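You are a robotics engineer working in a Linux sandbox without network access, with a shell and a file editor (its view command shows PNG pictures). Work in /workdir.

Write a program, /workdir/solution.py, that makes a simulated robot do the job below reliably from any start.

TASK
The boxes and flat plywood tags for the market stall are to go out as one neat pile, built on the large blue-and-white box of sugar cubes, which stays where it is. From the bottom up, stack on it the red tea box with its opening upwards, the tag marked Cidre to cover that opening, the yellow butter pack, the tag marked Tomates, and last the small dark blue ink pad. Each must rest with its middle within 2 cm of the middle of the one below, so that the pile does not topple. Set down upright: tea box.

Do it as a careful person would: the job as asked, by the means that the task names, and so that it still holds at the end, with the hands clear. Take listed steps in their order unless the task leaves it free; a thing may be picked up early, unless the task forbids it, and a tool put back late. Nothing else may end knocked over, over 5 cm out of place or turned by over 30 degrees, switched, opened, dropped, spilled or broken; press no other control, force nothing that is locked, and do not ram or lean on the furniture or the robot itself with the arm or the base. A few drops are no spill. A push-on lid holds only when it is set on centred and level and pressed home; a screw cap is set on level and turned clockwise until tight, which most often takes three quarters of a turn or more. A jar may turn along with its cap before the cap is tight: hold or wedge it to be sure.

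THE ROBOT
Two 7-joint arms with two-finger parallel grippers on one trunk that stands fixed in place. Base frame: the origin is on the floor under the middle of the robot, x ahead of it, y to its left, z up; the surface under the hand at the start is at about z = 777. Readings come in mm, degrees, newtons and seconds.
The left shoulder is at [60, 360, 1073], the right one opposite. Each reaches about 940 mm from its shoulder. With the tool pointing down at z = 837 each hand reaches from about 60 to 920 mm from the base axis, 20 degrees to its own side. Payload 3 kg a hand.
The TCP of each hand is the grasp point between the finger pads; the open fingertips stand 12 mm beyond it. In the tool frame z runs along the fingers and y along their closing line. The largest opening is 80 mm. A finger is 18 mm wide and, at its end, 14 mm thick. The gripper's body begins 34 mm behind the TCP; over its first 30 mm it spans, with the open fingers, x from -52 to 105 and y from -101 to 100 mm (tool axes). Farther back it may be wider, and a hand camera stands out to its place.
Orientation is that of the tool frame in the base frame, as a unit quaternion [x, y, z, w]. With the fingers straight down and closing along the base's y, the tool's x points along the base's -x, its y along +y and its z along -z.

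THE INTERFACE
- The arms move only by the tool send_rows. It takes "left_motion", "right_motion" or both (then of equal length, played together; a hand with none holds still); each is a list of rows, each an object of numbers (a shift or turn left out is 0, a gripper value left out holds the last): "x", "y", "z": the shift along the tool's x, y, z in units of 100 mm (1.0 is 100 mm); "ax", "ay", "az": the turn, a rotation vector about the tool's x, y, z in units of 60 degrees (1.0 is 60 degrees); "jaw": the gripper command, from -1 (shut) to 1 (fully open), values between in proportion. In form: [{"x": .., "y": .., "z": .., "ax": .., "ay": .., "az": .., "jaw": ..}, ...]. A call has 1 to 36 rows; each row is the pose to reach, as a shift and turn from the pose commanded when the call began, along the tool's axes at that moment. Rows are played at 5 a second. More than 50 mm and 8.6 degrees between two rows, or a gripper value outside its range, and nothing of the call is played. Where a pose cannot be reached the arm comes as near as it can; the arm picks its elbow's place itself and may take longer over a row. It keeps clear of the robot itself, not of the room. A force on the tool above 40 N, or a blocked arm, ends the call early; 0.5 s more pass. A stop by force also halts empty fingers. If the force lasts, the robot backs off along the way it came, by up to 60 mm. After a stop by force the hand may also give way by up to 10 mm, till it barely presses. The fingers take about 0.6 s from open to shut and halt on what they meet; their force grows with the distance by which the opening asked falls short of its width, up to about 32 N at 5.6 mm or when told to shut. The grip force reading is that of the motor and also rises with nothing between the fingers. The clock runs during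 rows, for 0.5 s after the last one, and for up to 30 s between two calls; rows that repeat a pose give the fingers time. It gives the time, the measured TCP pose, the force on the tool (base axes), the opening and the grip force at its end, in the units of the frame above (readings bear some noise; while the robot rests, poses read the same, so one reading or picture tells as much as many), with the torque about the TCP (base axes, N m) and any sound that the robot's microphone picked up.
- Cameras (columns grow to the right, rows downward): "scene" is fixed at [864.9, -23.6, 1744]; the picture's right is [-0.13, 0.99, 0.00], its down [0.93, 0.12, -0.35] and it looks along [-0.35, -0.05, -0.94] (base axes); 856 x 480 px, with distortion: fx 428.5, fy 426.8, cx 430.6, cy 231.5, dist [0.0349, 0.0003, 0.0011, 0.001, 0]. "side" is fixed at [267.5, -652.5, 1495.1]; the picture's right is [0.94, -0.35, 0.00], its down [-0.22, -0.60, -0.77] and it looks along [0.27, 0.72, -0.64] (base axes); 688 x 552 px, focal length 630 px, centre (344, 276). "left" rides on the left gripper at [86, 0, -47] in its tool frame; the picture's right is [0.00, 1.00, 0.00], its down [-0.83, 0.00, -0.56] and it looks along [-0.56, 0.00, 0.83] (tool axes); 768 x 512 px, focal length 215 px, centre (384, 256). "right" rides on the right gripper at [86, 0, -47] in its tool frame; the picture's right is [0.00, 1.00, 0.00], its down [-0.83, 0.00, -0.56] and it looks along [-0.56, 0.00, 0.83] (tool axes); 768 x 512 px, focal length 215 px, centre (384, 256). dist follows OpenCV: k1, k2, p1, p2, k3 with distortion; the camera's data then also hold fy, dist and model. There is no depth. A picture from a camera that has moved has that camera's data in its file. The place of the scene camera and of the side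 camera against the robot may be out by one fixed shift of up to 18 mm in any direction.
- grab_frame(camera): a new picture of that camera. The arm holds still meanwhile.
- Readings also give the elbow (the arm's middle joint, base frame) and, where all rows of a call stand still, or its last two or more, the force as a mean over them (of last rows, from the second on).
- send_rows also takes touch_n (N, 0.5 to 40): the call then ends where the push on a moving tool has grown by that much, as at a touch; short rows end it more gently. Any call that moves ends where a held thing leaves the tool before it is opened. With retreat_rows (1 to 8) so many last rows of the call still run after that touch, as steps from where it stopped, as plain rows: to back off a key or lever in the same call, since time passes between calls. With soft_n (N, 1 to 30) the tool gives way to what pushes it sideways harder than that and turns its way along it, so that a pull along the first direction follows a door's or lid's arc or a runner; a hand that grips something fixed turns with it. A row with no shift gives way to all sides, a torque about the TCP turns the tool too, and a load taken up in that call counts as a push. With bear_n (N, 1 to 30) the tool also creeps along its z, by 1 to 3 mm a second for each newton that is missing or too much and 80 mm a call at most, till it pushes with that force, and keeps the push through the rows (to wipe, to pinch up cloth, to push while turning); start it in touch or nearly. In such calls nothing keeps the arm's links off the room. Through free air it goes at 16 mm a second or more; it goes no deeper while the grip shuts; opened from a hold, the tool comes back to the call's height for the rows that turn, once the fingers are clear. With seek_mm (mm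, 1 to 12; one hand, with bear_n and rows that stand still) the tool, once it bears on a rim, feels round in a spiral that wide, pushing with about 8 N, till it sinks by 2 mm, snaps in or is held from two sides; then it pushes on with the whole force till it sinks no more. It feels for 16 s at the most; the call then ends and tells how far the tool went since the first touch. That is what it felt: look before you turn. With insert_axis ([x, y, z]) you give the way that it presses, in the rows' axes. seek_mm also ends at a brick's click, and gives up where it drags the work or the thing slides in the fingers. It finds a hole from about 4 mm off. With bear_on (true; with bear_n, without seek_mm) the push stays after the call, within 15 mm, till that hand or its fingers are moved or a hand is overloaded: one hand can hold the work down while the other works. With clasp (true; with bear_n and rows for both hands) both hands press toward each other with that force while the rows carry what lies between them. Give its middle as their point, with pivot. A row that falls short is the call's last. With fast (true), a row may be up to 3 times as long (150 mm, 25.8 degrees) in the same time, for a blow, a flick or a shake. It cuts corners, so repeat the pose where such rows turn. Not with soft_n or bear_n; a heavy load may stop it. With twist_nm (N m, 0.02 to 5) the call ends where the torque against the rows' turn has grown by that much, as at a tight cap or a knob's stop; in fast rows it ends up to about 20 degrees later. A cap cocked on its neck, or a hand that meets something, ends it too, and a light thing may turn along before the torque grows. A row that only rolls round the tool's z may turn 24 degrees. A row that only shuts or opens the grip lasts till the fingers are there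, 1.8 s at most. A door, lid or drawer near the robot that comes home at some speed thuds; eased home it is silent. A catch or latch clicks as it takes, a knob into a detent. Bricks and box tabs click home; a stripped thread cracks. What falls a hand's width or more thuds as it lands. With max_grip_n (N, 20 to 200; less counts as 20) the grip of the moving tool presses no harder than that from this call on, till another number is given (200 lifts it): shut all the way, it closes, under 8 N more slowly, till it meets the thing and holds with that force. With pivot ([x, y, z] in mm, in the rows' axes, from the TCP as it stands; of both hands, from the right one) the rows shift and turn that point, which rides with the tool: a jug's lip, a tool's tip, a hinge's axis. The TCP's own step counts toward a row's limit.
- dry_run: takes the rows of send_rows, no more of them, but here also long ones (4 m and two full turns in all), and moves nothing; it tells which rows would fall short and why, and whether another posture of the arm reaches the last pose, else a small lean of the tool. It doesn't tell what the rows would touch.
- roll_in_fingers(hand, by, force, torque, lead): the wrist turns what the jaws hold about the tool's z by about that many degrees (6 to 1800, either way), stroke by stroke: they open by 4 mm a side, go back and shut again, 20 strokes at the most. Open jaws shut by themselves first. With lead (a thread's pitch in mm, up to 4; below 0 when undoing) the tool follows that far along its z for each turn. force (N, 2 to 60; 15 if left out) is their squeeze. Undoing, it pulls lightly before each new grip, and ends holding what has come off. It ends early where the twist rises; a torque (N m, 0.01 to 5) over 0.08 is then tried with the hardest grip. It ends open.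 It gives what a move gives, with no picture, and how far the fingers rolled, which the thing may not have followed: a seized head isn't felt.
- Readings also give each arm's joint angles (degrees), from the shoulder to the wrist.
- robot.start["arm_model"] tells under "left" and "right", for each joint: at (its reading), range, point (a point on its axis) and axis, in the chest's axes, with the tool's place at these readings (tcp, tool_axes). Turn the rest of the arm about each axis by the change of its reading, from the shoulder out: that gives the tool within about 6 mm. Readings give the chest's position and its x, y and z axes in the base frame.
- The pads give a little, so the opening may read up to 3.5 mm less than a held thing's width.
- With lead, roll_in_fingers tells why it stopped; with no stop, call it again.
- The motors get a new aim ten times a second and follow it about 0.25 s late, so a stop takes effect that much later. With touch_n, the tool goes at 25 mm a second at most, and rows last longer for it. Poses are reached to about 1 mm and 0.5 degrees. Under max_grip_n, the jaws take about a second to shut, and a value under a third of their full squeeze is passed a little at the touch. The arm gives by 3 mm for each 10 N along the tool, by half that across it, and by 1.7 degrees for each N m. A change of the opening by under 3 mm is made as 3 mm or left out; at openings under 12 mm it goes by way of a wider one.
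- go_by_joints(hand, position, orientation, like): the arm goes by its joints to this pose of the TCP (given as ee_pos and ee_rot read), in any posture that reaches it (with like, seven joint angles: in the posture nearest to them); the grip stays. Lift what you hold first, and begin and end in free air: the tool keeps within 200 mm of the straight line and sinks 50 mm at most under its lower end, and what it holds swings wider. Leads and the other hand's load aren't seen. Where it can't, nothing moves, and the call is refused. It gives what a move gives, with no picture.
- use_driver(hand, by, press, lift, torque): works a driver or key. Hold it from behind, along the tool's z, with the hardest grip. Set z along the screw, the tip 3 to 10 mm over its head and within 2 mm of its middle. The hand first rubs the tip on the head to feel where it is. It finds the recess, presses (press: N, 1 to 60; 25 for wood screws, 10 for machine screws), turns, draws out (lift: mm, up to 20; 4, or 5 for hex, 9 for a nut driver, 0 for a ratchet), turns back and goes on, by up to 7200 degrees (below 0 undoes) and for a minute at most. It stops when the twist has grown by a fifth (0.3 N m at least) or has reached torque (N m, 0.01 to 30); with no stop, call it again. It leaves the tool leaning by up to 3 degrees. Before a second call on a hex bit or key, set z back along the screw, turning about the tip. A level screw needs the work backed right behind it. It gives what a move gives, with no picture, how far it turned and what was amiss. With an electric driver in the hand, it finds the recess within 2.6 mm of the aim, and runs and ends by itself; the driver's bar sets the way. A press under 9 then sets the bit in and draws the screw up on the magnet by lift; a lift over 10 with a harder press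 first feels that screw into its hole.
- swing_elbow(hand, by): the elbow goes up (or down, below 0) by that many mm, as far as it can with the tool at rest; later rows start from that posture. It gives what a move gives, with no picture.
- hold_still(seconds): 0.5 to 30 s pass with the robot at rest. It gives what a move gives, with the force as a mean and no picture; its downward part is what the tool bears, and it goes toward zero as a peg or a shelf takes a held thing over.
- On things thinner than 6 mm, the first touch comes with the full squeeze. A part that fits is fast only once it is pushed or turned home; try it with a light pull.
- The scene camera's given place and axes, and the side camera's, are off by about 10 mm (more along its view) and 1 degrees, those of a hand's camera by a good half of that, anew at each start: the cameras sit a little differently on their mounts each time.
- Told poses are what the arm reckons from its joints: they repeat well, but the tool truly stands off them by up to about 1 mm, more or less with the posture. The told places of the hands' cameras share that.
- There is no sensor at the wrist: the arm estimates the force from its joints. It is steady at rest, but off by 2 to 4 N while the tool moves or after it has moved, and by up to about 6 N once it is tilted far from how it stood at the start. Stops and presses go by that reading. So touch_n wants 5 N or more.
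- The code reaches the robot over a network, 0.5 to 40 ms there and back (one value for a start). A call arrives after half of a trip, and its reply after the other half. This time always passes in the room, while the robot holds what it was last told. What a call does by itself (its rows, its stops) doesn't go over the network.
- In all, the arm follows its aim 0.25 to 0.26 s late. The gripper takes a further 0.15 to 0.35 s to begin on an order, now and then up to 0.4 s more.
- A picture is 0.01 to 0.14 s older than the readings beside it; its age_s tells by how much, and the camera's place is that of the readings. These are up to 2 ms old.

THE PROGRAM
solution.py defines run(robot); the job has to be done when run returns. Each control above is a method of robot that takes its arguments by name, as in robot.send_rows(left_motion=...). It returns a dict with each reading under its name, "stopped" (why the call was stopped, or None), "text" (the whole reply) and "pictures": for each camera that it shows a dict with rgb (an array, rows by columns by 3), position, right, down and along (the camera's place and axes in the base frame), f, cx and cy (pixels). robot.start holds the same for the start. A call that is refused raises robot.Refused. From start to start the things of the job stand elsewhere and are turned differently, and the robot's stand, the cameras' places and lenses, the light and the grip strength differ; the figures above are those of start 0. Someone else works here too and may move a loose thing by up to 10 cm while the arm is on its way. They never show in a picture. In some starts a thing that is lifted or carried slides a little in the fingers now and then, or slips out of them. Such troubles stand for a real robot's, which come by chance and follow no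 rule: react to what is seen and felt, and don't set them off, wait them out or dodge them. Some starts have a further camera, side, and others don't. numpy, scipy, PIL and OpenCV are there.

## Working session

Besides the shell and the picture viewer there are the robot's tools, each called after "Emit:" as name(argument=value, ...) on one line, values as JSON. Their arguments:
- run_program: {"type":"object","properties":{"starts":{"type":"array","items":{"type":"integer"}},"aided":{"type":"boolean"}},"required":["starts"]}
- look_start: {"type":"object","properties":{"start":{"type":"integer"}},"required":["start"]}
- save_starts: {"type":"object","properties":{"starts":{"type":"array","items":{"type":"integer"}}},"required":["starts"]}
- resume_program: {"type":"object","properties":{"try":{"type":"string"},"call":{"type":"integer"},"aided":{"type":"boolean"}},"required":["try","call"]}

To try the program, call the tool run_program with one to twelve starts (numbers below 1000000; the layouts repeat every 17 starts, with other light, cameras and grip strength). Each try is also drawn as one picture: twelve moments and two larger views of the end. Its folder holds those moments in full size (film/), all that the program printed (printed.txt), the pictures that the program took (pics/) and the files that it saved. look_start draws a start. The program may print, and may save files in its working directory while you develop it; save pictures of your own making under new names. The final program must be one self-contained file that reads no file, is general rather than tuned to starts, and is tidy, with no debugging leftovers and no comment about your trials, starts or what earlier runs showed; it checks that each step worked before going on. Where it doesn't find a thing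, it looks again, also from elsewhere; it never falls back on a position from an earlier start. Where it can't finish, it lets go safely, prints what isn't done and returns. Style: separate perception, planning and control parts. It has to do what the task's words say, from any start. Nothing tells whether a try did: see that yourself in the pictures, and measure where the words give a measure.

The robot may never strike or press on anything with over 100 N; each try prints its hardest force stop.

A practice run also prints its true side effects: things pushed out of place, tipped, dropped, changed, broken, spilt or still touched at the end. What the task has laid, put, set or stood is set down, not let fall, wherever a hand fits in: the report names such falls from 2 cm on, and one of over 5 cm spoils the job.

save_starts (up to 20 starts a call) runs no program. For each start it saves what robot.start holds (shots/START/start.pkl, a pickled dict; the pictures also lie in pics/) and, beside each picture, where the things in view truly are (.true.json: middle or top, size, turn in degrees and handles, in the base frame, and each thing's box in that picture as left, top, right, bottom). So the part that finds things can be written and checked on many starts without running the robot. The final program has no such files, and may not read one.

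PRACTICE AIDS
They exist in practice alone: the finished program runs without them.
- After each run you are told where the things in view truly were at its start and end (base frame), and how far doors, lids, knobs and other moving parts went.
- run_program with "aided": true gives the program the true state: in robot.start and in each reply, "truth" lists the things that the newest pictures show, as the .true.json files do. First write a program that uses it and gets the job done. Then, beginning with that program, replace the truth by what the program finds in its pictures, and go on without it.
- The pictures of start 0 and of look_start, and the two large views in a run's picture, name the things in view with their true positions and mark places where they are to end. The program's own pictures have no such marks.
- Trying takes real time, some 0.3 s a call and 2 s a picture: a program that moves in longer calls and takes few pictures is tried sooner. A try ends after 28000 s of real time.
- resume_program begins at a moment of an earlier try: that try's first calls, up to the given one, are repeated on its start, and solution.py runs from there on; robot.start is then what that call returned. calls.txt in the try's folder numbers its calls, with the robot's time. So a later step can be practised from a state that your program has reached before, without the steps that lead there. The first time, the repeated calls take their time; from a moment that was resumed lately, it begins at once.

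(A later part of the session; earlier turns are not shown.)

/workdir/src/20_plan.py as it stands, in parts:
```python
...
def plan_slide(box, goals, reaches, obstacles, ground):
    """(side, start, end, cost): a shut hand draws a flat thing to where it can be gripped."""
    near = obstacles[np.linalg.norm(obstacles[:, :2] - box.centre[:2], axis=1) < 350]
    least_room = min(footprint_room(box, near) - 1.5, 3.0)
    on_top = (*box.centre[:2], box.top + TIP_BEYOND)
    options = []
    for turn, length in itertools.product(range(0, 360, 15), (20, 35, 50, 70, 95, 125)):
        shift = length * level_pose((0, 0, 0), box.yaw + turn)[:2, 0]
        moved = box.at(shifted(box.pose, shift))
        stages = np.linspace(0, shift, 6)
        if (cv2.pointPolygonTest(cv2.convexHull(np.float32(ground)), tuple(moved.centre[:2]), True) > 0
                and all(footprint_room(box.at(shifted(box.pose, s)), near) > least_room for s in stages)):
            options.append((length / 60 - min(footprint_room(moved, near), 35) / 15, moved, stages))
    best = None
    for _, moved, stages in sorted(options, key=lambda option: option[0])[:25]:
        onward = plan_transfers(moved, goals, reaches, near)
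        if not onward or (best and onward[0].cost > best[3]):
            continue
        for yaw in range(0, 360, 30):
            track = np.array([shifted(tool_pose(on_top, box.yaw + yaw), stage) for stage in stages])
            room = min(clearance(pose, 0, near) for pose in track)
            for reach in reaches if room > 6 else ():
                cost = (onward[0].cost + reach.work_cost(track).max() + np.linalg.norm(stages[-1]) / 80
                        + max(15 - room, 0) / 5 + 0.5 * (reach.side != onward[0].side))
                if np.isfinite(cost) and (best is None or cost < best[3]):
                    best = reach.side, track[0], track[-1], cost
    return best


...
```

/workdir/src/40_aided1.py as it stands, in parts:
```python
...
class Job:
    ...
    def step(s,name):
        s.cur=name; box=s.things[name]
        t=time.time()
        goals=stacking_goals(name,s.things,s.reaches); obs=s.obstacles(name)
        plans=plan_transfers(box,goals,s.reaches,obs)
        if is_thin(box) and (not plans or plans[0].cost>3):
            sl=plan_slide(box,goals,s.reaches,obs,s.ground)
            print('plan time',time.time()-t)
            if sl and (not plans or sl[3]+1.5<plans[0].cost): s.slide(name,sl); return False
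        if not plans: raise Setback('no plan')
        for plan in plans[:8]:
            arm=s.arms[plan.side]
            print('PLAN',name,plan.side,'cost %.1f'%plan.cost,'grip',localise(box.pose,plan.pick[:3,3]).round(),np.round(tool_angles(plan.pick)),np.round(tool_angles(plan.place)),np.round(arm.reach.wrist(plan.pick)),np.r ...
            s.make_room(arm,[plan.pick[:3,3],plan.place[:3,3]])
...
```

```bash
cd /workdir; sed -i 's/if is_thin(box) and (not plans or plans\[0\].cost>3)/if name!=TEA and (not plans or plans[0].cost>3)/' src/40_aided1.py tools/plantest.py; sed -i 's/tuple(moved.centre\[:2\]), True) > 0/tuple(moved.centre[:2]), True) > -4/' src/20_plan.py; cat src/00_head.py src/20_plan.py src/30_arm.py src/40_aided1.py > solution.py; python3 tools/plantest.py | grep -A1 -E 'slide|NO|---' | grep -v '^--$' | grep -v 'tea box'
```

```text
--- 0
--- 1
   slide? 5.935987067184524 ('left', array([27., 22.]), np.float64(2.45833193273367))
   tag Cidre left cost 1.8 grip [ 8.  0. 12.] [-5.  0.] rel 0 [301.  19.] [227.  55.] 2.1s
--- 2
--- 3
   slide? 4.430347891838402 ('left', array([19., -6.]), np.float64(3.753338733685702))
   tag Tomates left cost 4.4 grip [-32.   0.  12.] [-47.   6.] rel 0 [516. -12.] [593. -64.] 3.7s
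   slide? None ('right', array([120., -37.]), np.float64(4.496701878961087))
   ink pad right cost 1.0 grip [ 7. -0. 12.] [-47. -16.] rel 0 [405.  44.] [448. -44.] 4.0s
--- 4
--- 5
   slide? None ('left', array([ 24., -44.]), np.float64(5.22060690691068))
   tag Cidre left cost 4.6 grip [-24.  -0.  12.] [-46.   0.] rel 0 [488.  -2.] [651.  18.] 1.5s
--- 6
   slide? None ('right', array([ 62., -32.]), np.float64(2.9911591064885976))
   tag Cidre right cost 1.8 grip [ 8.  0. 12.] [-42.   6.] rel 0 [573.  74.] [679.  31.] 2.7s
   slide? 7.104548929677705 ('right', array([-37.,  33.]), np.float64(1.610082564274119))
   butter pack right cost 0.6 grip [-8. -0.  2.] [-42.   8.] rel 0 [518.  69.] [660.  32.] 2.6s
--- 7
   slide? 3.9452570734367387 ('left', array([-3., 35.]), np.float64(3.0512372663507747))
   ink pad right cost 3.9 grip [-22.   0.  13.] [140. -24.] rel 0 [ 451. -100.] [ 578. -116.] 7.4s
--- 8
--- 9
   slide? 4.003120168111256 ('left', array([-90.,  31.]), np.float64(2.2776345142957517))
   butter pack left cost 1.0 grip [-16.  -0.   2.] [-4.  8.] rel 0 [393.  18.] [487.  51.] 4.9s
--- 10
--- 11
--- 12
   slide? None ('right', array([124.,  13.]), np.float64(2.3080802346154394))
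   tag Cidre left cost 0.2 grip [ 0.  0. 11.] [6. 0.] rel 0 [278.  27.] [395.  -8.] 1.1s
   slide? None ('left', array([-123.,   20.]), np.float64(3.517953230516147))
   butter pack left cost 1.9 grip [-16.  -0.   2.] [ 6. 16.] rel 0 [267.  28.] [324. -10.] 6.8s
   slide? 4.120115564659495 ('right', array([50.,  5.]), np.float64(3.3885804590847535))
   ink pad left cost 4.1 grip [ 7.  0. 13.] [  6. -32.] rel 0 [235.  15.] [535.  -9.] 2.7s
--- 13
--- 14
--- 15
--- 16
   slide? 4.4059273506357135 ('right', array([ 12., -16.]), np.float64(4.644542109260936))
   tag Cidre right cost 4.4 grip [-32.  -0.  12.] [-38.   6.] rel 0 [612.  84.] [690.   6.] 2.4s
   slide? 5.526881552214308 ('right', array([ 16., -12.]), np.float64(5.759818351035433))
   tag Tomates right cost 5.5 grip [-24.  -0.  13.] [-38.  12.] rel 0 [483.  93.] [681.   7.] 1.7s
```

Emit:
run_program(starts=[0,1,6,16], aided=true)

```text
start 0: the program ran to its end; ended at 144 s after 121 calls; force stops 0; side effects: none; picture: runs/004_start0/film.png
truly, at the start (base frame, mm): tea box middle [855.0, 28.0, 816.0], turned -49.0 degrees; sugar box middle [702.0, -85.0, 804.0], turned -50.0 degrees; plywood crate tag middle [413.0, -27.0, 778.0], turned -49.0 degrees; butter pack middle [741.0, -286.0, 797.0], turned -49.0 degrees; plywood crate tag middle [629.0, 158.0, 778.0], turned -49.0 degrees; ink pad middle [399.0, -109.0, 784.0], turned -49.0 degrees; clothes peg jaw middle [737.0, 171.0, 782.0], turned to -0.0 degrees (shut 0.0, open 17.0); clothes peg middle [746.0, 173.0, 782.0], turned -69.0 degrees; clothes peg jaw middle [742.0, 232.0, 782.0], turned to -0.0 degrees (shut 0.0, open 17.0); clothes peg middle [746.0, 240.0, 782.0], turned -19.0 degrees; clothes peg middle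 [763.0, 125.0, 782.0], turned 26.0 degrees; clothes peg jaw middle [767.0, 117.0, 782.0], turned to -0.0 degrees (shut 0.0, open 17.0); clothes peg jaw middle [811.0, 214.0, 782.0], turned to -0.0 degrees (shut 0.0, open 17.0); clothes peg middle [817.0, 221.0, 782.0], turned -39.0 degrees; sink light switch middle [738.0, -528.0, 1118.0], turned to -0.0 degrees (shut 0.0, open 50.0); date stamp middle [831.0, -195.0, 813.0], turned -49.0 degrees
truly, at the end (base frame, mm): tea box middle [702.0, -85.0, 870.0], turned -50.0 degrees; sugar box middle [702.0, -85.0, 804.0], turned -50.0 degrees; plywood crate tag middle [703.0, -85.0, 910.0], turned -50.0 degrees; butter pack middle [704.0, -84.0, 931.0], turned -50.0 degrees; plywood crate tag middle [705.0, -84.0, 953.0], turned -50.0 degrees; ink pad middle [705.0, -84.0, 961.0], turned -50.0 degrees; date stamp middle [831.0, -195.0, 813.0], turned -49.0 degrees; clothes peg jaw middle [767.0, 117.0, 782.0], turned to -0.0 degrees (shut 0.0, open 17.0); clothes peg middle [763.0, 125.0, 782.0], turned 26.0 degrees; clothes peg jaw middle [737.0, 171.0, 782.0], turned to -0.0 degrees (shut 0.0, open 17.0); clothes peg middle [746.0, 173.0, 782.0], turned -69.0 degrees; clothes peg jaw middle [811.0, 214.0, 782.0], turned to -0.0 degrees (shut 0.0, open 17.0); clothes peg jaw middle [742.0, 232.0, 782.0], turned to -0.0 degrees (shut 0.0, open 17.0); clothes peg middle [817.0, 221.0, 782.0], turned -39.0 degrees; clothes peg middle [746.0, 240.0, 782.0], turned -19.0 degrees
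truly, parts that move: clothes peg jaw turns from 0 (shut) to 17 (open) degrees: -0 at the start, -0 to -0 on the way, -0 at the end; clothes peg jaw turns from 0 (shut) to 17 (open) degrees: -0 at the start, -0 to -0 on the way, -0 at the end; clothes peg jaw turns from 0 (shut) to 17 (open) degrees: -0 at the start, -0 to -0 on the way, -0 at the end; clothes peg jaw turns from 0 (shut) to 17 (open) degrees: -0 at the start, -0 to -0 on the way, -0 at the end; sink light switch turns from 0 (shut) to 50 (open) degrees: -0 at the start, -0 to -0 on the way, -0 at the end; brown door handle turns from 0 (shut) to 35 (open) degrees: -0 at the start, -0 to -0 on the way, -0 at the end; clothes peg jaw turns from 0 (shut) to 17 (open) degrees: -0 at the start, -0 to -0 on the way, -0 at the end

start 1: the program ran to its end; ended at 160 s after 125 calls; force stops 0; side effects: none; picture: runs/004_start1/film.png
truly, at the start (base frame, mm): tea box middle [769.0, 572.0, 810.0], turned -5.0 degrees; sugar box middle [334.0, 493.0, 798.0], turned -98.0 degrees; plywood crate tag middle [369.0, 183.0, 772.0], turned -5.0 degrees; butter pack middle [754.0, 365.0, 791.0], turned -5.0 degrees; plywood crate tag middle [573.0, 647.0, 772.0], turned -5.0 degrees; ink pad middle [390.0, 100.0, 778.0], turned -5.0 degrees; clothes peg jaw middle [507.0, 691.0, 776.0], turned to -0.0 degrees (shut 0.0, open 17.0); clothes peg middle [498.0, 694.0, 776.0], turned 70.0 degrees; clothes peg jaw middle [447.0, 709.0, 776.0], turned to -0.0 degrees (shut 0.0, open 17.0); clothes peg middle [451.0, 717.0, 776.0], turned -25.0 degrees; clothes peg jaw middle [409.0, 757.0, 776.0], turned to -0.0 degrees (shut 0.0, open 17.0); clothes peg middle [406.0, 766.0, 776.0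], turned 25.0 degrees; date stamp middle [769.0, 511.0, 807.0], turned -5.0 degrees; clothes peg jaw middle [471.0, 792.0, 776.0], turned to -0.0 degrees (shut 0.0, open 17.0); clothes peg middle [470.0, 801.0, 776.0], turned 5.0 degrees
truly, at the end (base frame, mm): tea box middle [334.0, 492.0, 864.0], turned -99.0 degrees; sugar box middle [334.0, 493.0, 798.0], turned -98.0 degrees; plywood crate tag middle [334.0, 492.0, 904.0], turned 81.0 degrees; butter pack middle [334.0, 492.0, 926.0], turned 81.0 degrees; plywood crate tag middle [334.0, 492.0, 947.0], turned 81.0 degrees; ink pad middle [334.0, 492.0, 956.0], turned 81.0 degrees; clothes peg jaw middle [447.0, 709.0, 776.0], turned to -0.0 degrees (shut 0.0, open 17.0); clothes peg middle [451.0, 717.0, 776.0], turned -25.0 degrees; clothes peg middle [498.0, 694.0, 776.0], turned 70.0 degrees; clothes peg jaw middle [507.0, 691.0, 776.0], turned to -0.0 degrees (shut 0.0, open 17.0); clothes peg jaw middle [409.0, 757.0, 776.0], turned to -0.0 degrees (shut 0.0, open 17.0); clothes peg middle [406.0, 766.0, 776.0], turned 25.0 degrees; clothes peg jaw middle [471.0, 792.0, 776.0], turned to -0.0 degrees (shut 0.0, open 17.0); clothes peg middle [470.0, 801.0, 776.0], turned 5.0 degrees
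truly, parts that move: clothes peg jaw turns from 0 (shut) to 17 (open) degrees: -0 at the start, -0 to -0 on the way, -0 at the end; clothes peg jaw turns from 0 (shut) to 17 (open) degrees: -0 at the start, -0 to -0 on the way, -0 at the end; clothes peg jaw turns from 0 (shut) to 17 (open) degrees: -0 at the start, -0 to -0 on the way, -0 at the end; clothes peg jaw turns from 0 (shut) to 17 (open) degrees: -0 at the start, -0 to -0 on the way, -0 at the end; sink light switch turns from 0 (shut) to 50 (open) degrees: -0 at the start, -0 to -0 on the way, -0 at the end; clothes peg jaw turns from 0 (shut) to 17 (open) degrees: -0 at the start, -0 to -0 on the way, -0 at the end

start 6: the program ran to its end; ended at 211 s after 174 calls; force stops 1, the hardest at 40 N; side effects: none; picture: runs/004_start6/film.png
truly, at the start (base frame, mm): tea box middle [740.0, 121.0, 810.0], turned -42.0 degrees; sugar box middle [789.0, -92.0, 798.0], turned -130.0 degrees; plywood crate tag middle [570.0, -2.0, 773.0], turned -42.0 degrees; butter pack middle [664.0, -156.0, 791.0], turned -42.0 degrees; plywood crate tag middle [627.0, 77.0, 773.0], turned -42.0 degrees; ink pad middle [534.0, -58.0, 778.0], turned -42.0 degrees; brown door handle middle [746.0, -592.0, 1043.0], turned to -0.0 degrees (shut 0.0, open 35.0); ashtray middle [880.0, -349.0, 815.0], turned -42.0 degrees; clothes peg jaw middle [787.0, 303.0, 776.0], turned to -0.0 degrees (shut 0.0, open 17.0); clothes peg middle [795.0, 306.0, 776.0], turned -62.0 degrees; clothes peg jaw middle [786.0, 364.0, 776.0], turned to -0.0 degrees (shut 0.0, open 17.0); clothes peg middle [789.0, 372.0, 776.0], turned -12.0 degrees; clothes peg middle [818.0, 261.0, 776.0], turned 33.0 degrees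; clothes peg jaw middle [823.0, 253.0, 776.0], turned to -0.0 degrees (shut 0.0, open 17.0)
truly, at the end (base frame, mm): tea box middle [789.0, -91.0, 864.0], turned -10.0 degrees; sugar box middle [789.0, -92.0, 798.0], turned -130.0 degrees; plywood crate tag middle [789.0, -92.0, 904.0], turned -10.0 degrees; butter pack middle [789.0, -93.0, 926.0], turned -10.0 degrees; plywood crate tag middle [789.0, -93.0, 947.0], turned -10.0 degrees; ink pad middle [789.0, -93.0, 956.0], turned -11.0 degrees; date stamp middle [922.0, -50.0, 807.0], turned -42.0 degrees; ashtray middle [880.0, -349.0, 815.0], turned -42.0 degrees; clothes peg jaw middle [823.0, 253.0, 776.0], turned to -0.0 degrees (shut 0.0, open 17.0); clothes peg middle [818.0, 261.0, 776.0], turned 33.0 degrees
truly, parts that move: brown door handle turns from 0 (shut) to 35 (open) degrees: -0 at the start, -0 to -0 on the way, -0 at the end; clothes peg jaw turns from 0 (shut) to 17 (open) degrees: -0 at the start, -0 to -0 on the way, -0 at the end; clothes peg jaw turns from 0 (shut) to 17 (open) degrees: -0 at the start, -0 to -0 on the way, -0 at the end; clothes peg jaw turns from 0 (shut) to 17 (open) degrees: -0 at the start, -0 to -0 on the way, -0 at the end; clothes peg jaw turns from 0 (shut) to 17 (open) degrees: -0 at the start, -0 to -0 on the way, -0 at the end; clothes peg jaw turns from 0 (shut) to 17 (open) degrees: -0 at the start, -0 to -0 on the way, -0 at the end

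start 16: the program ran to its end; ended at 154 s after 122 calls; force stops 0; side effects: none; picture: runs/004_start16/film.png
truly, at the start (base frame, mm): tea box middle [926.0, 107.0, 808.0], turned -38.0 degrees; sugar box middle [818.0, -22.0, 796.0], turned -132.0 degrees; plywood crate tag middle [593.0, 98.0, 770.0], turned -38.0 degrees; butter pack middle [640.0, -328.0, 789.0], turned -38.0 degrees; plywood crate tag middle [453.0, 48.0, 770.0], turned -38.0 degrees; ink pad middle [510.0, -247.0, 776.0], turned -38.0 degrees; brown door handle middle [660.0, -664.0, 1040.0], turned to -0.0 degrees (shut 0.0, open 35.0); ashtray middle [776.0, -412.0, 813.0], turned -38.0 degrees; clothes peg jaw middle [776.0, 306.0, 774.0], turned to -0.0 degrees (shut 0.0, open 17.0); clothes peg middle [784.0, 310.0, 774.0], turned -58.0 degrees; clothes peg middle [812.0, 266.0, 774.0], turned 37.0 degrees; clothes peg jaw middle [817.0, 258.0, 774.0], turned to -0.0 degrees (shut 0.0, open 17.0); clothes peg jaw middle [771.0, 367.0, 774.0], turned to -0.0 degrees (shut 0.0, open 17.0); clothes peg middle [773.0, 376.0, 774.0], turned -8.0 degrees
truly, at the end (base frame, mm): tea box middle [818.0, -22.0, 862.0], turned 18.0 degrees; sugar box middle [818.0, -22.0, 796.0], turned -132.0 degrees; plywood crate tag middle [818.0, -22.0, 902.0], turned 18.0 degrees; butter pack middle [818.0, -21.0, 924.0], turned 18.0 degrees; plywood crate tag middle [818.0, -21.0, 945.0], turned 19.0 degrees; ink pad middle [817.0, -22.0, 953.0], turned 19.0 degrees; date stamp middle [936.0, -37.0, 805.0], turned -38.0 degrees; clothes peg jaw middle [817.0, 258.0, 774.0], turned to -0.0 degrees (shut 0.0, open 17.0); clothes peg middle [812.0, 266.0, 774.0],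 turned 37.0 degrees; clothes peg jaw middle [776.0, 306.0, 774.0], turned to -0.0 degrees (shut 0.0, open 17.0); clothes peg middle [784.0, 310.0, 774.0], turned -58.0 degrees
truly, parts that move: brown door handle turns from 0 (shut) to 35 (open) degrees: -0 at the start, -0 to -0 on the way, -0 at the end; clothes peg jaw turns from 0 (shut) to 17 (open) degrees: -0 at the start, -0 to -0 on the way, -0 at the end; clothes peg jaw turns from 0 (shut) to 17 (open) degrees: -0 at the start, -0 to -0 on the way, -0 at the end; clothes peg jaw turns from 0 (shut) to 17 (open) degrees: -0 at the start, -0 to -0 on the way, -0 at the end; clothes peg jaw turns from 0 (shut) to 17 (open) degrees: -0 at the start, -0 to -0 on the way, -0 at the end; clothes peg jaw turns from 0 (shut) to 17 (open) degrees: -0 at the start, -0 to -0 on the way, -0 at the end
```

```bash
cd /workdir; ls runs/004_start0; for s in 0 1 6 16; do echo == $s; grep -E 'PLAN|SLIDE|SETBACK|!!|dry|touch |gripped|above|:set|released|limit|sound|left the' runs/004_start$s/printed.txt | cut -c1-220; done
```

```text
calls.txt
film
film.png
log0.pkl
log1.pkl
log2.pkl
pics
printed.txt
solution.py
start.pkl
== 0
PLAN tea box left cost 4.0 grip [-34.  -0.  21.] [-49.  16.] [-50.  16.] [698. -31.] [609. -18.] 2.7s
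   true tea box:gripped [855.0, 27.0, 816.0] -49.0 tilt 0 in tool [-27.1  -0.5  30.4]
   true tea box:above [702.0, -85.0, 895.0] -50.0 tilt 0 in tool [-26.9  -0.4  30.3]
   place touch True -0.6000000000000227
   true tea box:set [702.0, -85.0, 870.0] -50.0 tilt 0 in tool [-26.9  -0.6  29.7]
   true tea box:released [702.0, -85.0, 870.0] -50.0 tilt 0 in tool [-9.4 -0.3 92.4]
PLAN tag Cidre right cost 0.8 grip [-16.  -0.  12.] [-49.   0.] [-50.   0.] [406.  94.] [609.  74.] 0.1s
   touch at -1.2000000000000455
   true tag Cidre:gripped [413.0, -27.0, 778.0] -49.0 tilt 0 in tool [-15.   -0.1  10.5]
   true tag Cidre:above [701.0, -86.0, 937.0] -50.0 tilt 0 in tool [-15.6   0.2  10.9]
   place touch True -2.2999999999999545
   true tag Cidre:set [703.0, -85.0, 910.0] -50.0 tilt 0 in tool [-15.5  -0.2   8.6]
   true tag Cidre:released [703.0, -85.0, 910.0] -50.0 tilt 0 in tool [-15.9   0.3  72.9]
PLAN butter pack right cost 0.1 grip [0. 0. 0.] [-49.   0.] [-50.   0.] [601.  55.] [615.  73.] 0.2s
   true butter pack:gripped [740.0, -286.0, 797.0] -49.0 tilt 0 in tool [-0.3 -0.3 -0.1]
   true butter pack:above [703.0, -86.0, 956.0] -49.0 tilt 0 in tool [-0.9 -0.5  0.8]
   place touch True -1.0
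   true butter pack:set [704.0, -84.0, 932.0] -50.0 tilt 0 in tool [-0.9  0.4 -0.1]
   true butter pack:released [704.0, -84.0, 931.0] -50.0 tilt 0 in tool [-0.5  0.1 65.3]
PLAN tag Tomates right cost 0.7 grip [ 0.  0. 12.] [-49.   0.] [-50.   0.] [686.  91.] [621.  73.] 0.1s
   touch at -0.7999999999999545
   true tag Tomates:gripped [630.0, 159.0, 778.0] -49.0 tilt 0 in tool [-0.   0.6 10.7]
   true tag Tomates:above [704.0, -85.0, 976.0] -50.0 tilt 0 in tool [-0.6 -0.1 11.2]
   place touch True -0.5000000000001137
   true tag Tomates:set [705.0, -84.0, 953.0] -50.0 tilt 0 in tool [-0.9  0.4 11.2]
   true tag Tomates:released [705.0, -84.0, 953.0] -50.0 tilt 0 in tool [-1.3  0.9 76.5]
PLAN ink pad right cost 0.2 grip [ 0.  0. 10.] [-48.   0.] [-50.   0.] [341.  85.] [623.  73.] 0.1s
   true ink pad:gripped [398.0, -109.0, 784.0] -48.0 tilt 0 in tool [-0.5 -0.5  9.7]
   true ink pad:above [706.0, -84.0, 986.0] -50.0 tilt 0 in tool [-1.3  0.8 10.1]
   place touch True 0.5999999999997954
   true ink pad:set [705.0, -84.0, 961.0] -50.0 tilt 0 in tool [-1.   0.6 10.3]
   true ink pad:released [705.0, -84.0, 961.0] -50.0 tilt 0 in tool [-1.3  0.2 75.4]
== 1
PLAN tea box left cost 8.5 grip [-45.   0.  21.] [-5.  8.] [-98.   8.] [587. -24.] [ 265. -133.] 3.7s
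   true tea box:gripped [769.0, 572.0, 810.0] -4.0 tilt 0 in tool [-40.9  -0.2  26.7]
   true tea box:above [335.0, 496.0, 880.0] -99.0 tilt 11 in tool [-36.7  -0.1  35.4]
   place touch False -4.700000000000159
   true tea box:set [334.0, 491.0, 867.0] -99.0 tilt 2 in tool [-40.1   0.7  29. ]
   true tea box:released [334.0, 492.0, 864.0] -99.0 tilt 0 in tool [-29.    0.3  94.9]
SLIDE tag Cidre left [27. 22.] 2.472081413139273
PLAN tag Cidre left cost 3.6 grip [ 8.  0. 12.] [-4.  0.] [81.  0.] [293.  24.] [226.  54.] 2.1s
   touch at -0.39999999999997726
   true tag Cidre:gripped [380.0, 189.0, 773.0] -4.0 tilt 0 in tool [ 7.2 -0.2 11.1]
   true tag Cidre:above [332.0, 492.0, 928.0] 81.0 tilt 0 in tool [ 8.2 -0.5 11.1]
   place touch True -2.7000000000000455
   true tag Cidre:set [334.0, 492.0, 904.0] 81.0 tilt 0 in tool [8.3 0.2 8.4]
   true tag Cidre:released [334.0, 492.0, 904.0] 81.0 tilt 0 in tool [ 7.9 -0.8 73.5]
PLAN butter pack left cost 1.1 grip [0. 0. 2.] [ -5. -16.] [ 81. -16.] [669.  -5.] [263.  50.] 0.1s
   true butter pack:gripped [754.0, 365.0, 791.0] -5.0 tilt 0 in tool [-0.5 -0.6  2. ]
   true butter pack:above [333.0, 491.0, 950.0] 81.0 tilt 0 in tool [0.1 0.1 2. ]
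   place touch True -0.6000000000000227
   true butter pack:set [334.0, 492.0, 926.0] 81.0 tilt 0 in tool [ 0.1 -0.2  2.1]
   true butter pack:released [334.0, 492.0, 926.0] 81.0 tilt 0 in tool [-18.1   0.1  64.5]
PLAN tag Tomates left cost 1.4 grip [ 8.  0. 12.] [-5.  0.] [81.  0.] [513. -34.] [240.  54.] 0.1s
   touch at -0.7000000000000455
   true tag Tomates:gripped [573.0, 647.0, 773.0] -5.0 tilt 0 in tool [ 8.1 -0.  10.8]
   true tag Tomates:above [334.0, 493.0, 972.0] 81.0 tilt 0 in tool [ 7.7 -0.2 10.8]
   place touch True -0.6999999999999318
   true tag Tomates:set [334.0, 492.0, 947.0] 81.0 tilt 0 in tool [ 7.7  0.3 10.1]
   true tag Tomates:released [334.0, 492.0, 947.0] 81.0 tilt 0 in tool [ 7.9  0.6 74.7]
PLAN ink pad left cost 0.7 grip [ 0.  0. 11.] [-5. -8.] [81. -8.] [364.  31.] [257.  53.] 0.1s
   true ink pad:gripped [390.0, 99.0, 778.0] -5.0 tilt 0 in tool [-1.4 -0.1 11.8]
   true ink pad:above [334.0, 492.0, 981.0] 81.0 tilt 0 in tool [-0.7 -0.1 12. ]
   place touch True -0.5
   true ink pad:set [334.0, 492.0, 956.0] 81.0 tilt 0 in tool [-1.2  0.3 11.9]
   true ink pad:released [334.0, 492.0, 956.0] 81.0 tilt 0 in tool [-10.4  -0.1  75.6]
== 6
PLAN tea box left cost 13.3 grip [-34.  -0.  21.] [-42.  16.] [-10.  16.] [557. -27.] [689.  25.] 4.0s
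   true tea box:gripped [739.0, 121.0, 810.0] -42.0 tilt 0 in tool [-25.2   0.4  28.5]
   true tea box:above [789.0, -93.0, 891.0] -10.0 tilt 0 in tool [-25.8  -0.3  28.5]
   place touch True 0.40000000000009095
   true tea box:set [789.0, -91.0, 864.0] -10.0 tilt 0 in tool [-25.5  -0.   28.7]
   true tea box:released [789.0, -91.0, 864.0] -10.0 tilt 0 in tool [-8.1  0.  90.9]
SLIDE tag Cidre right [ 62. -32.] 3.0058529944335004
  #48 t=72.4 right n=12 [615.4, -24.8, 786.8] F=[0.3, 1.0, 1.9] w=0.0 g=0.1 q=[16, 43, 16, 103, -18, 37, 84] stopped in row 10 (right hand): the force on the tool passed its limit at 40 N (the readings are from after the
SETBACK tag Cidre stopped in row 10 (right hand): the force on the tool passed its limit at 40 N (the readings are from after the stop); the commanded pose is now the measured one
stopped in row 10 (right hand): the force on the tool passed its limit at 40 N (the readings are from after the stop); the commanded pose is now the measured one
   true tag Cidre:setback [599.0, -14.0, 773.0] -42.0 tilt 0 in tool [19.4 -2.9 14.3]
   true tag Cidre:setback2 [600.0, -13.0, 773.0] -42.0 tilt 0 in tool [19.5 -1.4 84. ]
  !! MOVED ink pad [534. -58. 778.] -42.0 -> {'name': 'ink pad', 'centre': [531.0, -60.0, 778.0], 'size': [90.0, 60.0, 14.0], 'yaw': -44.0, 'tilt': 0, 'foot_top_z': [771.0, 785.0]}
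SLIDE tag Cidre right [ 31. -16.] 2.4135537179819937
PLAN tag Cidre right cost 2.2 grip [ 0.  0. 12.] [-43.   6.] [-10.   6.] [570.  76.] [672.  31.] 0.1s
   touch at -0.37227986151231107
   true tag Cidre:gripped [626.0, -26.0, 773.0] -43.0 tilt 0 in tool [ 0.9 -0.1 12.3]
   true tag Cidre:above [789.0, -90.0, 930.0] -10.0 tilt 0 in tool [ 0.5  0.5 11.7]
   place touch True -1.599999999999909
   true tag Cidre:set [788.0, -92.0, 904.0] -10.0 tilt 0 in tool [0.9 0.2 9.7]
   true tag Cidre:released [789.0, -92.0, 905.0] -10.0 tilt 0 in tool [ 7.6 -0.7 74.2]
SLIDE butter pack right [-37.  33.] 1.4614535991786388
PLAN butter pack right cost 0.6 grip [-8.  0.  2.] [-43.   8.] [-10.   8.] [518.  70.] [660.  32.] 0.2s
   true butter pack:gripped [626.0, -122.0, 791.0] -43.0 tilt 0 in tool [-7.5  0.4  2.4]
   true butter pack:above [789.0, -93.0, 951.0] -10.0 tilt 0 in tool [-8.1 -0.   2.4]
   place touch True -0.6000000000001364
   true butter pack:set [789.0, -93.0, 926.0] -10.0 tilt 0 in tool [-7.9 -0.2  1.8]
   true butter pack:released [789.0, -93.0, 926.0] -10.0 tilt 0 in tool [ 1.7 -0.9 65.3]
PLAN tag Tomates right cost 1.7 grip [-8. -0. 12.] [-42.   6.] [-10.   6.] [629.  83.] [669.  31.] 0.1s
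   touch at -0.4722798615123338
   true tag Tomates:gripped [627.0, 77.0, 773.0] -42.0 tilt 0 in tool [-7.6 -0.1 12.7]
  #116 t=152.5 right n=17 [620.7, 82.7, 976.4] F=[0.8, 0.7, 1.8] w=55.4 g=0.0 q=[27, 35, 16, 84, -17, 63, 90] stopped in row 7 (right hand): the held thing left the tool; the commanded pose is now the measured one {'hear
SETBACK tag Tomates stopped in row 7 (right hand): the held thing left the tool; the commanded pose is now the measured one
stopped in row 7 (right hand): the held thing left the tool; the commanded pose is now the measured one
   true tag Tomates:setback [627.0, 79.0, 773.0] -42.0 tilt 0 in tool [ 13.8   1.3 203.6]
   true tag Tomates:setback2 [627.0, 79.0, 773.0] -42.0 tilt 0 in tool [ 20.8   2.1 273. ]
PLAN tag Tomates right cost 1.7 grip [-8. -0. 12.] [-42.   6.] [-10.   6.] [630.  83.] [669.  31.] 0.1s
   touch at -0.4722798615123338
   true tag Tomates:gripped [627.0, 78.0, 773.0] -42.0 tilt 0 in tool [-7.  -0.1 12.7]
  #132 t=167.0 right n=17 [620.5, 84.4, 935.8] F=[1.0, -0.2, -0.2] w=52.0 g=0.0 q=[29, 38, 14, 85, -17, 58, 91] stopped in row 6 (right hand): the held thing left the tool; the commanded pose is now the measured one {'he
SETBACK tag Tomates stopped in row 6 (right hand): the held thing left the tool; the commanded pose is now the measured one
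stopped in row 6 (right hand): the held thing left the tool; the commanded pose is now the measured one
   true tag Tomates:setback [627.0, 78.0, 773.0] -42.0 tilt 0 in tool [  7.8  -0.2 163.4]
   true tag Tomates:setback2 [627.0, 78.0, 773.0] -42.0 tilt 0 in tool [ 13.9  -0.9 234. ]
PLAN tag Tomates right cost 1.7 grip [-8. -0. 12.] [-42.   6.] [-10.   6.] [629.  83.] [669.  31.] 0.1s
   touch at -0.37227986151231107
   true tag Tomates:gripped [627.0, 78.0, 773.0] -42.0 tilt 0 in tool [-6.9 -0.3 12.8]
   true tag Tomates:above [789.0, -92.0, 973.0] -10.0 tilt 0 in tool [-6.6  0.3 12.5]
   place touch True -0.9000000000002046
   true tag Tomates:set [789.0, -93.0, 947.0] -10.0 tilt 0 in tool [-6.5 -0.2 11.8]
   true tag Tomates:released [789.0, -93.0, 947.0] -10.0 tilt 0 in tool [ 0.2 -0.2 77.3]
PLAN ink pad right cost 0.9 grip [ 0.  0. 12.] [-44.  16.] [-10.  16.] [468.  85.] [646.  32.] 0.1s
   true ink pad:gripped [531.0, -60.0, 778.0] -44.0 tilt 0 in tool [ 3.9 -0.  10.9]
   true ink pad:above [790.0, -93.0, 981.0] -11.0 tilt 0 in tool [ 3.6  0.3 11. ]
   place touch True -0.6000000000000227
   true ink pad:set [789.0, -93.0, 956.0] -11.0 tilt 0 in tool [ 3.5  0.1 10.9]
   true ink pad:released [789.0, -93.0, 956.0] -11.0 tilt 0 in tool [21.5 -0.1 72.8]
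== 16
PLAN tea box left cost 24.4 grip [-45.   0.  22.] [-38.  24.] [18. 24.] [707. -28.] [678.  54.] 3.7s
   true tea box:gripped [926.0, 107.0, 808.0] -38.0 tilt 0 in tool [-31.6  -0.1  38.8]
   true tea box:above [818.0, -22.0, 887.0] 18.0 tilt 0 in tool [-32.2   0.2  39. ]
   place touch True -0.900000000000091
   true tea box:set [817.0, -22.0, 862.0] 18.0 tilt 0 in tool [-31.5   0.6  37.7]
   true tea box:released [818.0, -22.0, 862.0] 18.0 tilt 0 in tool [-5.6 -0.1 97.6]
PLAN tag Cidre right cost 4.4 grip [-32.  -0.  12.] [-38.   6.] [18.  6.] [612.  84.] [690.   6.] 2.4s
   touch at -0.6722798615122656
   true tag Cidre:gripped [594.0, 99.0, 770.0] -38.0 tilt 0 in tool [-29.3   0.7  14.9]
   true tag Cidre:above [818.0, -20.0, 928.0] 18.0 tilt 0 in tool [-29.8   1.1  14.9]
   place touch True -1.900000000000091
   true tag Cidre:set [818.0, -22.0, 902.0] 18.0 tilt 0 in tool [-30.3   1.2  13. ]
   true tag Cidre:released [818.0, -22.0, 902.0] 18.0 tilt 0 in tool [-22.6   1.7  78.2]
PLAN butter pack right cost 1.8 grip [-16.   0.   2.] [-38.  16.] [18. 16.] [453.  49.] [673.   7.] 0.2s
   true butter pack:gripped [641.0, -328.0, 789.0] -38.0 tilt 0 in tool [-16.    0.5   7.4]
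   true butter pack:above [817.0, -22.0, 950.0] 18.0 tilt 0 in tool [-16.    0.4   7.6]
   place touch True -0.2999999999999545
   true butter pack:set [818.0, -21.0, 924.0] 18.0 tilt 0 in tool [-16.4   1.    7.4]
   true butter pack:released [818.0, -21.0, 924.0] 18.0 tilt 0 in tool [ 1.2  1.  69.8]
PLAN tag Tomates right cost 5.5 grip [-24.  -0.  13.] [-38.  12.] [18. 12.] [483.  93.] [681.   7.] 1.7s
   touch at -0.7980502265324958
   true tag Tomates:gripped [453.0, 47.0, 770.0] -38.0 tilt 0 in tool [-20.6  -0.3  17.3]
   true tag Tomates:above [819.0, -19.0, 970.0] 19.0 tilt 0 in tool [-21.5   0.7  17. ]
   place touch True -1.400000000000091
   true tag Tomates:set [818.0, -21.0, 945.0] 19.0 tilt 0 in tool [-21.    0.6  17.3]
   true tag Tomates:released [818.0, -21.0, 945.0] 19.0 tilt 0 in tool [-8.6  0.4 80.2]
PLAN ink pad right cost 2.2 grip [-7.  0. 12.] [-38.  16.] [19. 16.] [354.  63.] [685.   6.] 0.1s
   true ink pad:gripped [510.0, -247.0, 776.0] -38.0 tilt 0 in tool [-3.6  0.1 13.7]
   true ink pad:above [818.0, -20.0, 979.0] 19.0 tilt 0 in tool [-3.8  0.8 13.8]
   place touch True -1.0
   true ink pad:set [817.0, -22.0, 953.0] 19.0 tilt 0 in tool [-3.2  0.7 13.6]
   true ink pad:released [817.0, -22.0, 953.0] 19.0 tilt 0 in tool [14.3  0.8 76.5]
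```

```bash
cd /workdir; grep -A12 'SLIDE' runs/004_start1/printed.txt | cut -c1-250; echo; grep -A10 'SLIDE' runs/004_start6/printed.txt | cut -c1-250;echo;  grep -B8 -A3 '#116\|#132' runs/004_start6/printed.txt | cut -c1-350; grep -A14 'PLAN tea' runs/004_start1/printed.txt | cut -c1-200
```

```text
SLIDE tag Cidre left [27. 22.] 2.472081413139273
  #43 t=62.2 left n=12 [368.7, 183.0, 850.9] F=[0.2, -0.3, -0.5] w=0.0 g=0.0 q=[-25, -6, 59, 164, 15, 20, -16]  
   true tag Cidre:slidehover [369.0, 183.0, 772.0] -5.0 tilt 0 in tool [-0.4  0.2 78.4]
  #45 t=63.5 left n=3 [368.5, 182.9, 796.5] F=[0.5, -1.3, 0.9] w=0.0 g=0.0 q=[-18, 13, 37, 160, -41, 12, 24]  
  #46 t=65.9 left n=11 [368.8, 182.9, 786.5] F=[0.4, -0.4, -1.8] w=0.0 g=0.1 q=[-16, 16, 34, 159, -48, 12, 30] stopped in row 9 (left hand): the force on the tool changed by as much as was asked; the commanded pose now lies on the row's line 
  #47 t=67.6 left n=6 [396.1, 205.1, 786.1] F=[-1.2, -1.5, 4.8] w=0.0 g=0.0 q=[-20, 17, 34, 156, -46, 13, 24]  
  #48 t=69.0 left n=4 [395.9, 206.5, 849.4] F=[0.3, 0.1, -1.5] w=0.0 g=0.1 q=[-42, -3, 69, 162, 10, 20, -17]  
   true tag Cidre:slid [379.0, 190.0, 772.0] -4.0 tilt 0 in tool [  4.5 -22.9  77. ]
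plan time 2.0864269733428955
PLAN tag Cidre left cost 3.6 grip [ 8.  0. 12.] [-4.  0.] [81.  0.] [293.  24.] [226.  54.] 2.1s
  #51 t=73.0 left n=6 [387.4, 188.3, 849.8] F=[0.8, 0.3, -0.2] w=80.0 g=0.0 q=[-52, -8, 85, 161, 21, 21, 9]  
   true tag Cidre:hover [379.0, 190.0, 772.0] -4.0 tilt 0 in tool [ 8.6  0.5 77.3]
  #53 t=76.0 left n=12 [387.0, 188.8, 790.2] F=[-0.7, 0.0, 0.7] w=80.0 g=0.0 q=[-100, -18, 139, 156, 50, 15, -12]  

SLIDE tag Cidre right [ 62. -32.] 3.0058529944335004
  #43 t=63.0 left n=15 [409.1, 359.1, 1132.7] F=[1.0, -0.3, 0.0] w=80.0 g=0.1 q=[25, -41, -20, 145, -13, 75, 13]  
  #44 t=66.3 right n=13 [570.6, -3.1, 851.1] F=[0.1, -0.6, 0.5] w=0.0 g=23.1 q=[16, 32, 19, 111, -16, 40, 87]  
   true tag Cidre:slidehover [570.0, -2.0, 773.0] -42.0 tilt 0 in tool [ 1.6  0.8 78.6]
  #46 t=67.5 right n=3 [571.1, -3.4, 796.0] F=[0.1, -0.5, 2.6] w=0.0 g=22.6 q=[18, 38, 17, 109, -19, 35, 89]  
  #47 t=69.9 right n=11 [569.8, -2.6, 786.7] F=[-0.8, 0.5, 2.1] w=0.0 g=22.6 q=[19, 39, 16, 109, -18, 34, 89] stopped in row 9 (right hand): the force on the tool changed by as much as was asked; the commanded pose now lies on the row's lin 
  #48 t=72.4 right n=12 [615.4, -24.8, 786.8] F=[0.3, 1.0, 1.9] w=0.0 g=0.1 q=[16, 43, 16, 103, -18, 37, 84] stopped in row 10 (right hand): the force on the tool passed its limit at 40 N (the readings are from after the stop); the command 
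SETBACK tag Cidre stopped in row 10 (right hand): the force on the tool passed its limit at 40 N (the readings are from after the stop); the commanded pose is now the measured one
, 1252.1]
right joints allow a turn about the tool's z of: [70.0, -320.0]
chest position: [0.0, -0.1, 1073.0]
--
SLIDE tag Cidre right [ 31. -16.] 2.4135537179819937
  #53 t=79.4 right n=5 [600.2, -12.9, 851.2] F=[-0.6, 0.0, 1.1] w=37.9 g=0.0 q=[17, 34, 17, 106, -14, 42, 84]  
   true tag Cidre:slidehover [600.0, -13.0, 773.0] -42.0 tilt 0 in tool [ 0.  -0.4 78.7]
  #55 t=80.7 right n=3 [600.2, -13.3, 796.1] F=[1.0, -0.4, 1.4] w=0.0 g=18.5 q=[17, 40, 16, 105, -18, 37, 86]  
  #56 t=83.0 right n=11 [600.0, -12.9, 786.6] F=[-0.4, 0.3, 2.5] w=0.0 g=19.5 q=[18, 42, 16, 105, -18, 36, 86] stopped in row 9 (right hand): the force on the tool changed by as much as was asked; the commanded pose now lies on the row's lin 
  #57 t=84.7 right n=6 [630.9, -28.2, 786.4] F=[-3.1, 2.8, 6.9] w=0.0 g=19.0 q=[16, 44, 15, 100, -17, 39, 83]  
  #58 t=86.2 right n=4 [631.1, -29.3, 848.9] F=[0.1, 0.3, 0.1] w=0.0 g=19.0 q=[15, 37, 17, 101, -14, 44, 81]  
   true tag Cidre:slid [626.0, -26.0, 773.0] -43.0 tilt 0 in tool [ 5.8 -0.7 76.4]
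PLAN tag Cidre right cost 2.2 grip [ 0.  0. 12.] [-43.   6.] [-10.   6.] [570.  76.] [672.  31.] 0.1s
  #61 t=88.3 right n=6 [626.2, -26.1, 849.5] F=[0.4, -0.1, 1.0] w=80.0 g=0.0 q=[18, 36, 15, 103, -21, 42, 88]  
   true tag Cidre:hover [626.0, -26.0, 773.0] -43.0 tilt 0 in tool [ 7.9 -0.3 76.6]
--
SLIDE butter pack right [-37.  33.] 1.4614535991786388
  #80 t=111.4 right n=9 [665.0, -155.5, 888.9] F=[0.0, -0.8, 2.1] w=10.0 g=0.1 q=[-8, 32, 28, 107, -20, 46, -17]  
   true butter pack:slidehover [664.0, -156.0, 791.0] -42.0 tilt 0 in tool [ 1.1  0.2 97.9]
  #82 t=112.6 right n=3 [664.6, -156.3, 833.6] F=[0.2, 0.3, 2.1] w=0.0 g=16.8 q=[-6, 38, 27, 106, -24, 42, -14]  
  #83 t=115.3 right n=11 [665.0, -156.4, 823.0] F=[-0.1, 0.2, 3.5] w=0.0 g=17.3 q=[-6, 39, 26, 106, -25, 41, -14] stopped in row 11 (right hand): the force on the tool changed by as much as was asked; the commanded pose now lies on the row's li 
  #84 t=117.7 right n=9 [627.1, -122.1, 822.7] F=[3.2, -1.9, 6.5] w=0.0 g=16.5 q=[-3, 36, 26, 112, -25, 38, -9]  
  #85 t=119.1 right n=4 [627.0, -122.6, 885.6] F=[0.4, 0.2, 0.9] w=0.0 g=16.9 q=[-6, 29, 30, 112, -20, 44, -12]  
   true butter pack:slid [626.0, -122.0, 791.0] -43.0 tilt 0 in tool [ 0.2  1.1 94.6]
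PLAN butter pack right cost 0.6 grip [-8.  0.  2.] [-43.   8.] [-10.   8.] [518.  70.] [660.  32.] 0.2s
  #88 t=123.0 right n=15 [620.3, -115.3, 858.7] F=[-0.1, 0.8, 1.2] w=75.7 g=0.1 q=[11, 28, 14, 115, -24, 37, 85]  
   true butter pack:hover [626.0, -122.0, 791.0] -43.0 tilt 0 in tool [ 0.7 -0.8 68.3]

  #109 t=146.6 right n=9 [620.5, 83.0, 784.4] F=[0.7, -0.3, 3.2] w=79.9 g=0.1 q=[29, 52, 13, 84, -23, 46, 95] stopped in row 8 (right hand): the force on the tool changed by as much as was asked; the commanded pose now lies on the row's lin 
   touch at -0.4722798615123338
  #110 t=147.3 right n=1 [620.6, 83.0, 784.4] F=[0.7, 0.0, 3.2] w=80.0 g=0.1 q=[29, 52, 13, 84, -23, 46, 95]  
   true tag Tomates:down [627.0, 77.0, 773.0] -42.0 tilt 0 in tool [-7.5 -0.2 12.7]
  #112 t=149.1 right n=2 [620.5, 83.0, 784.4] F=[0.7, 0.1, 2.9] w=69.1 g=20.0 q=[29, 52, 13, 84, -23, 46, 95]  
   true tag Tomates:gripped [627.0, 77.0, 773.0] -42.0 tilt 0 in tool [-7.6 -0.1 12.7]
  #114 t=150.5 right n=4 [620.8, 82.8, 814.4] F=[0.2, -0.1, -0.2] w=69.1 g=19.6 q=[28, 49, 14, 85, -22, 48, 94]  
   true tag Tomates:lifted [627.0, 77.0, 803.0] -42.0 tilt 0 in tool [-7.2 -0.2 12.7]
  #116 t=152.5 right n=17 [620.7, 82.7, 976.4] F=[0.8, 0.7, 1.8] w=55.4 g=0.0 q=[27, 35, 16, 84, -17, 63, 90] stopped in row 7 (right hand): the held thing left the tool; the commanded pose is now the measured one {'heard': 'thud'}
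SETBACK tag Tomates stopped in row 7 (right hand): the held thing left the tool; the commanded pose is now the measured one
62.6, 89.9]
right_elbow: [267.9, -227.0, 1285.9]
--
  #125 t=162.0 right n=9 [620.9, 83.7, 784.4] F=[0.5, 0.2, 2.6] w=79.4 g=0.0 q=[30, 52, 12, 84, -21, 45, 94] stopped in row 9 (right hand): the force on the tool changed by as much as was asked; the commanded pose now lies on the row's lin 
   touch at -0.4722798615123338
  #126 t=162.7 right n=1 [620.9, 83.7, 784.4] F=[0.4, 0.2, 2.4] w=79.4 g=0.6 q=[30, 52, 12, 84, -21, 45, 94]  
   true tag Tomates:down [627.0, 79.0, 773.0] -42.0 tilt 0 in tool [-6.4  0.6 12.6]
  #128 t=164.1 right n=2 [620.9, 83.6, 784.4] F=[0.7, 0.1, 2.0] w=69.1 g=19.3 q=[30, 52, 12, 84, -21, 45, 94]  
   true tag Tomates:gripped [627.0, 78.0, 773.0] -42.0 tilt 0 in tool [-7.  -0.1 12.7]
  #130 t=165.4 right n=4 [620.4, 84.1, 814.5] F=[1.1, -0.4, -0.3] w=69.1 g=19.0 q=[30, 48, 12, 85, -20, 48, 93]  
   true tag Tomates:lifted [626.0, 79.0, 803.0] -42.0 tilt 0 in tool [-6.3 -0.  12.7]
  #132 t=167.0 right n=17 [620.5, 84.4, 935.8] F=[1.0, -0.2, -0.2] w=52.0 g=0.0 q=[29, 38, 14, 85, -17, 58, 91] stopped in row 6 (right hand): the held thing left the tool; the commanded pose is now the measured one {'heard': 'thud'}
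SETBACK tag Tomates stopped in row 6 (right hand): the held thing left the tool; the commanded pose is now the measured one
58.3, 90.9]
right_elbow: [274.9, -219.0, 1274.2]
PLAN tea box left cost 8.5 grip [-45.   0.  21.] [-5.  8.] [-98.   8.] [587. -24.] [ 265. -133.] 3.7s
  #24 t=36.5 right n=14 [409.1, -360.0, 1132.8] F=[-0.2, 1.8, -0.2] w=80.0 g=0.1 q=[21, -40, -17, 145, -11, 74, 11]  
  #26 t=39.4 left n=11 [724.2, 575.5, 895.1] F=[1.1, 0.3, -2.0] w=80.0 g=0.0 q=[-11, 34, -8, 98, 12, 41, -31]  
   true tea box:hover [769.0, 572.0, 810.0] -5.0 tilt 0 in tool [-32.8   0.2  90.5]
  #28 t=42.8 left n=14 [725.0, 576.0, 830.7] F=[0.0, -0.2, -0.9] w=80.0 g=0.0 q=[-12, 41, -7, 98, 13, 35, -32]  
   true tea box:down [769.0, 572.0, 810.0] -5.0 tilt 0 in tool [-40.8  -0.2  26.7]
  #30 t=44.6 left n=2 [724.9, 576.0, 830.6] F=[0.2, 0.2, -1.2] w=64.2 g=17.3 q=[-12, 41, -7, 98, 13, 35, -32]  
   true tea box:gripped [769.0, 572.0, 810.0] -4.0 tilt 0 in tool [-40.9  -0.2  26.7]
  #32 t=46.0 left n=4 [724.5, 575.5, 860.0] F=[1.0, 0.7, -3.5] w=64.2 g=17.5 q=[-12, 38, -7, 98, 12, 37, -31]  
   true tea box:lifted [769.0, 572.0, 839.0] -4.0 tilt 0 in tool [-41.4   0.3  26.4]
  #34 t=50.5 left n=19 [341.4, 536.7, 909.5] F=[-0.2, -1.0, 0.0] w=63.9 g=17.1 q=[-26, -18, -9, 164, 5, 38, -138]  
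   true tea box:above [335.0, 496.0, 880.0] -99.0 tilt 11 in tool [-36.7  -0.1  35.4]
  #36 t=51.3 left n=1 [340.6, 534.0, 903.0] F=[1.9, 1.0, 0.3] w=64.2 g=17.6 q=[-26, -17, -9, 165, 6, 37, -138]  
   true tea box:near [334.0, 492.0, 875.0] -99.0 tilt 9 in tool [-38.2   0.2  34.1]
  #38 t=54.1 left n=11 [340.2, 534.4, 889.4] F=[0.1, -0.3, -0.9] w=64.2 g=17.2 q=[-25, -14, -10, 165, 7, 35, -139]  
```

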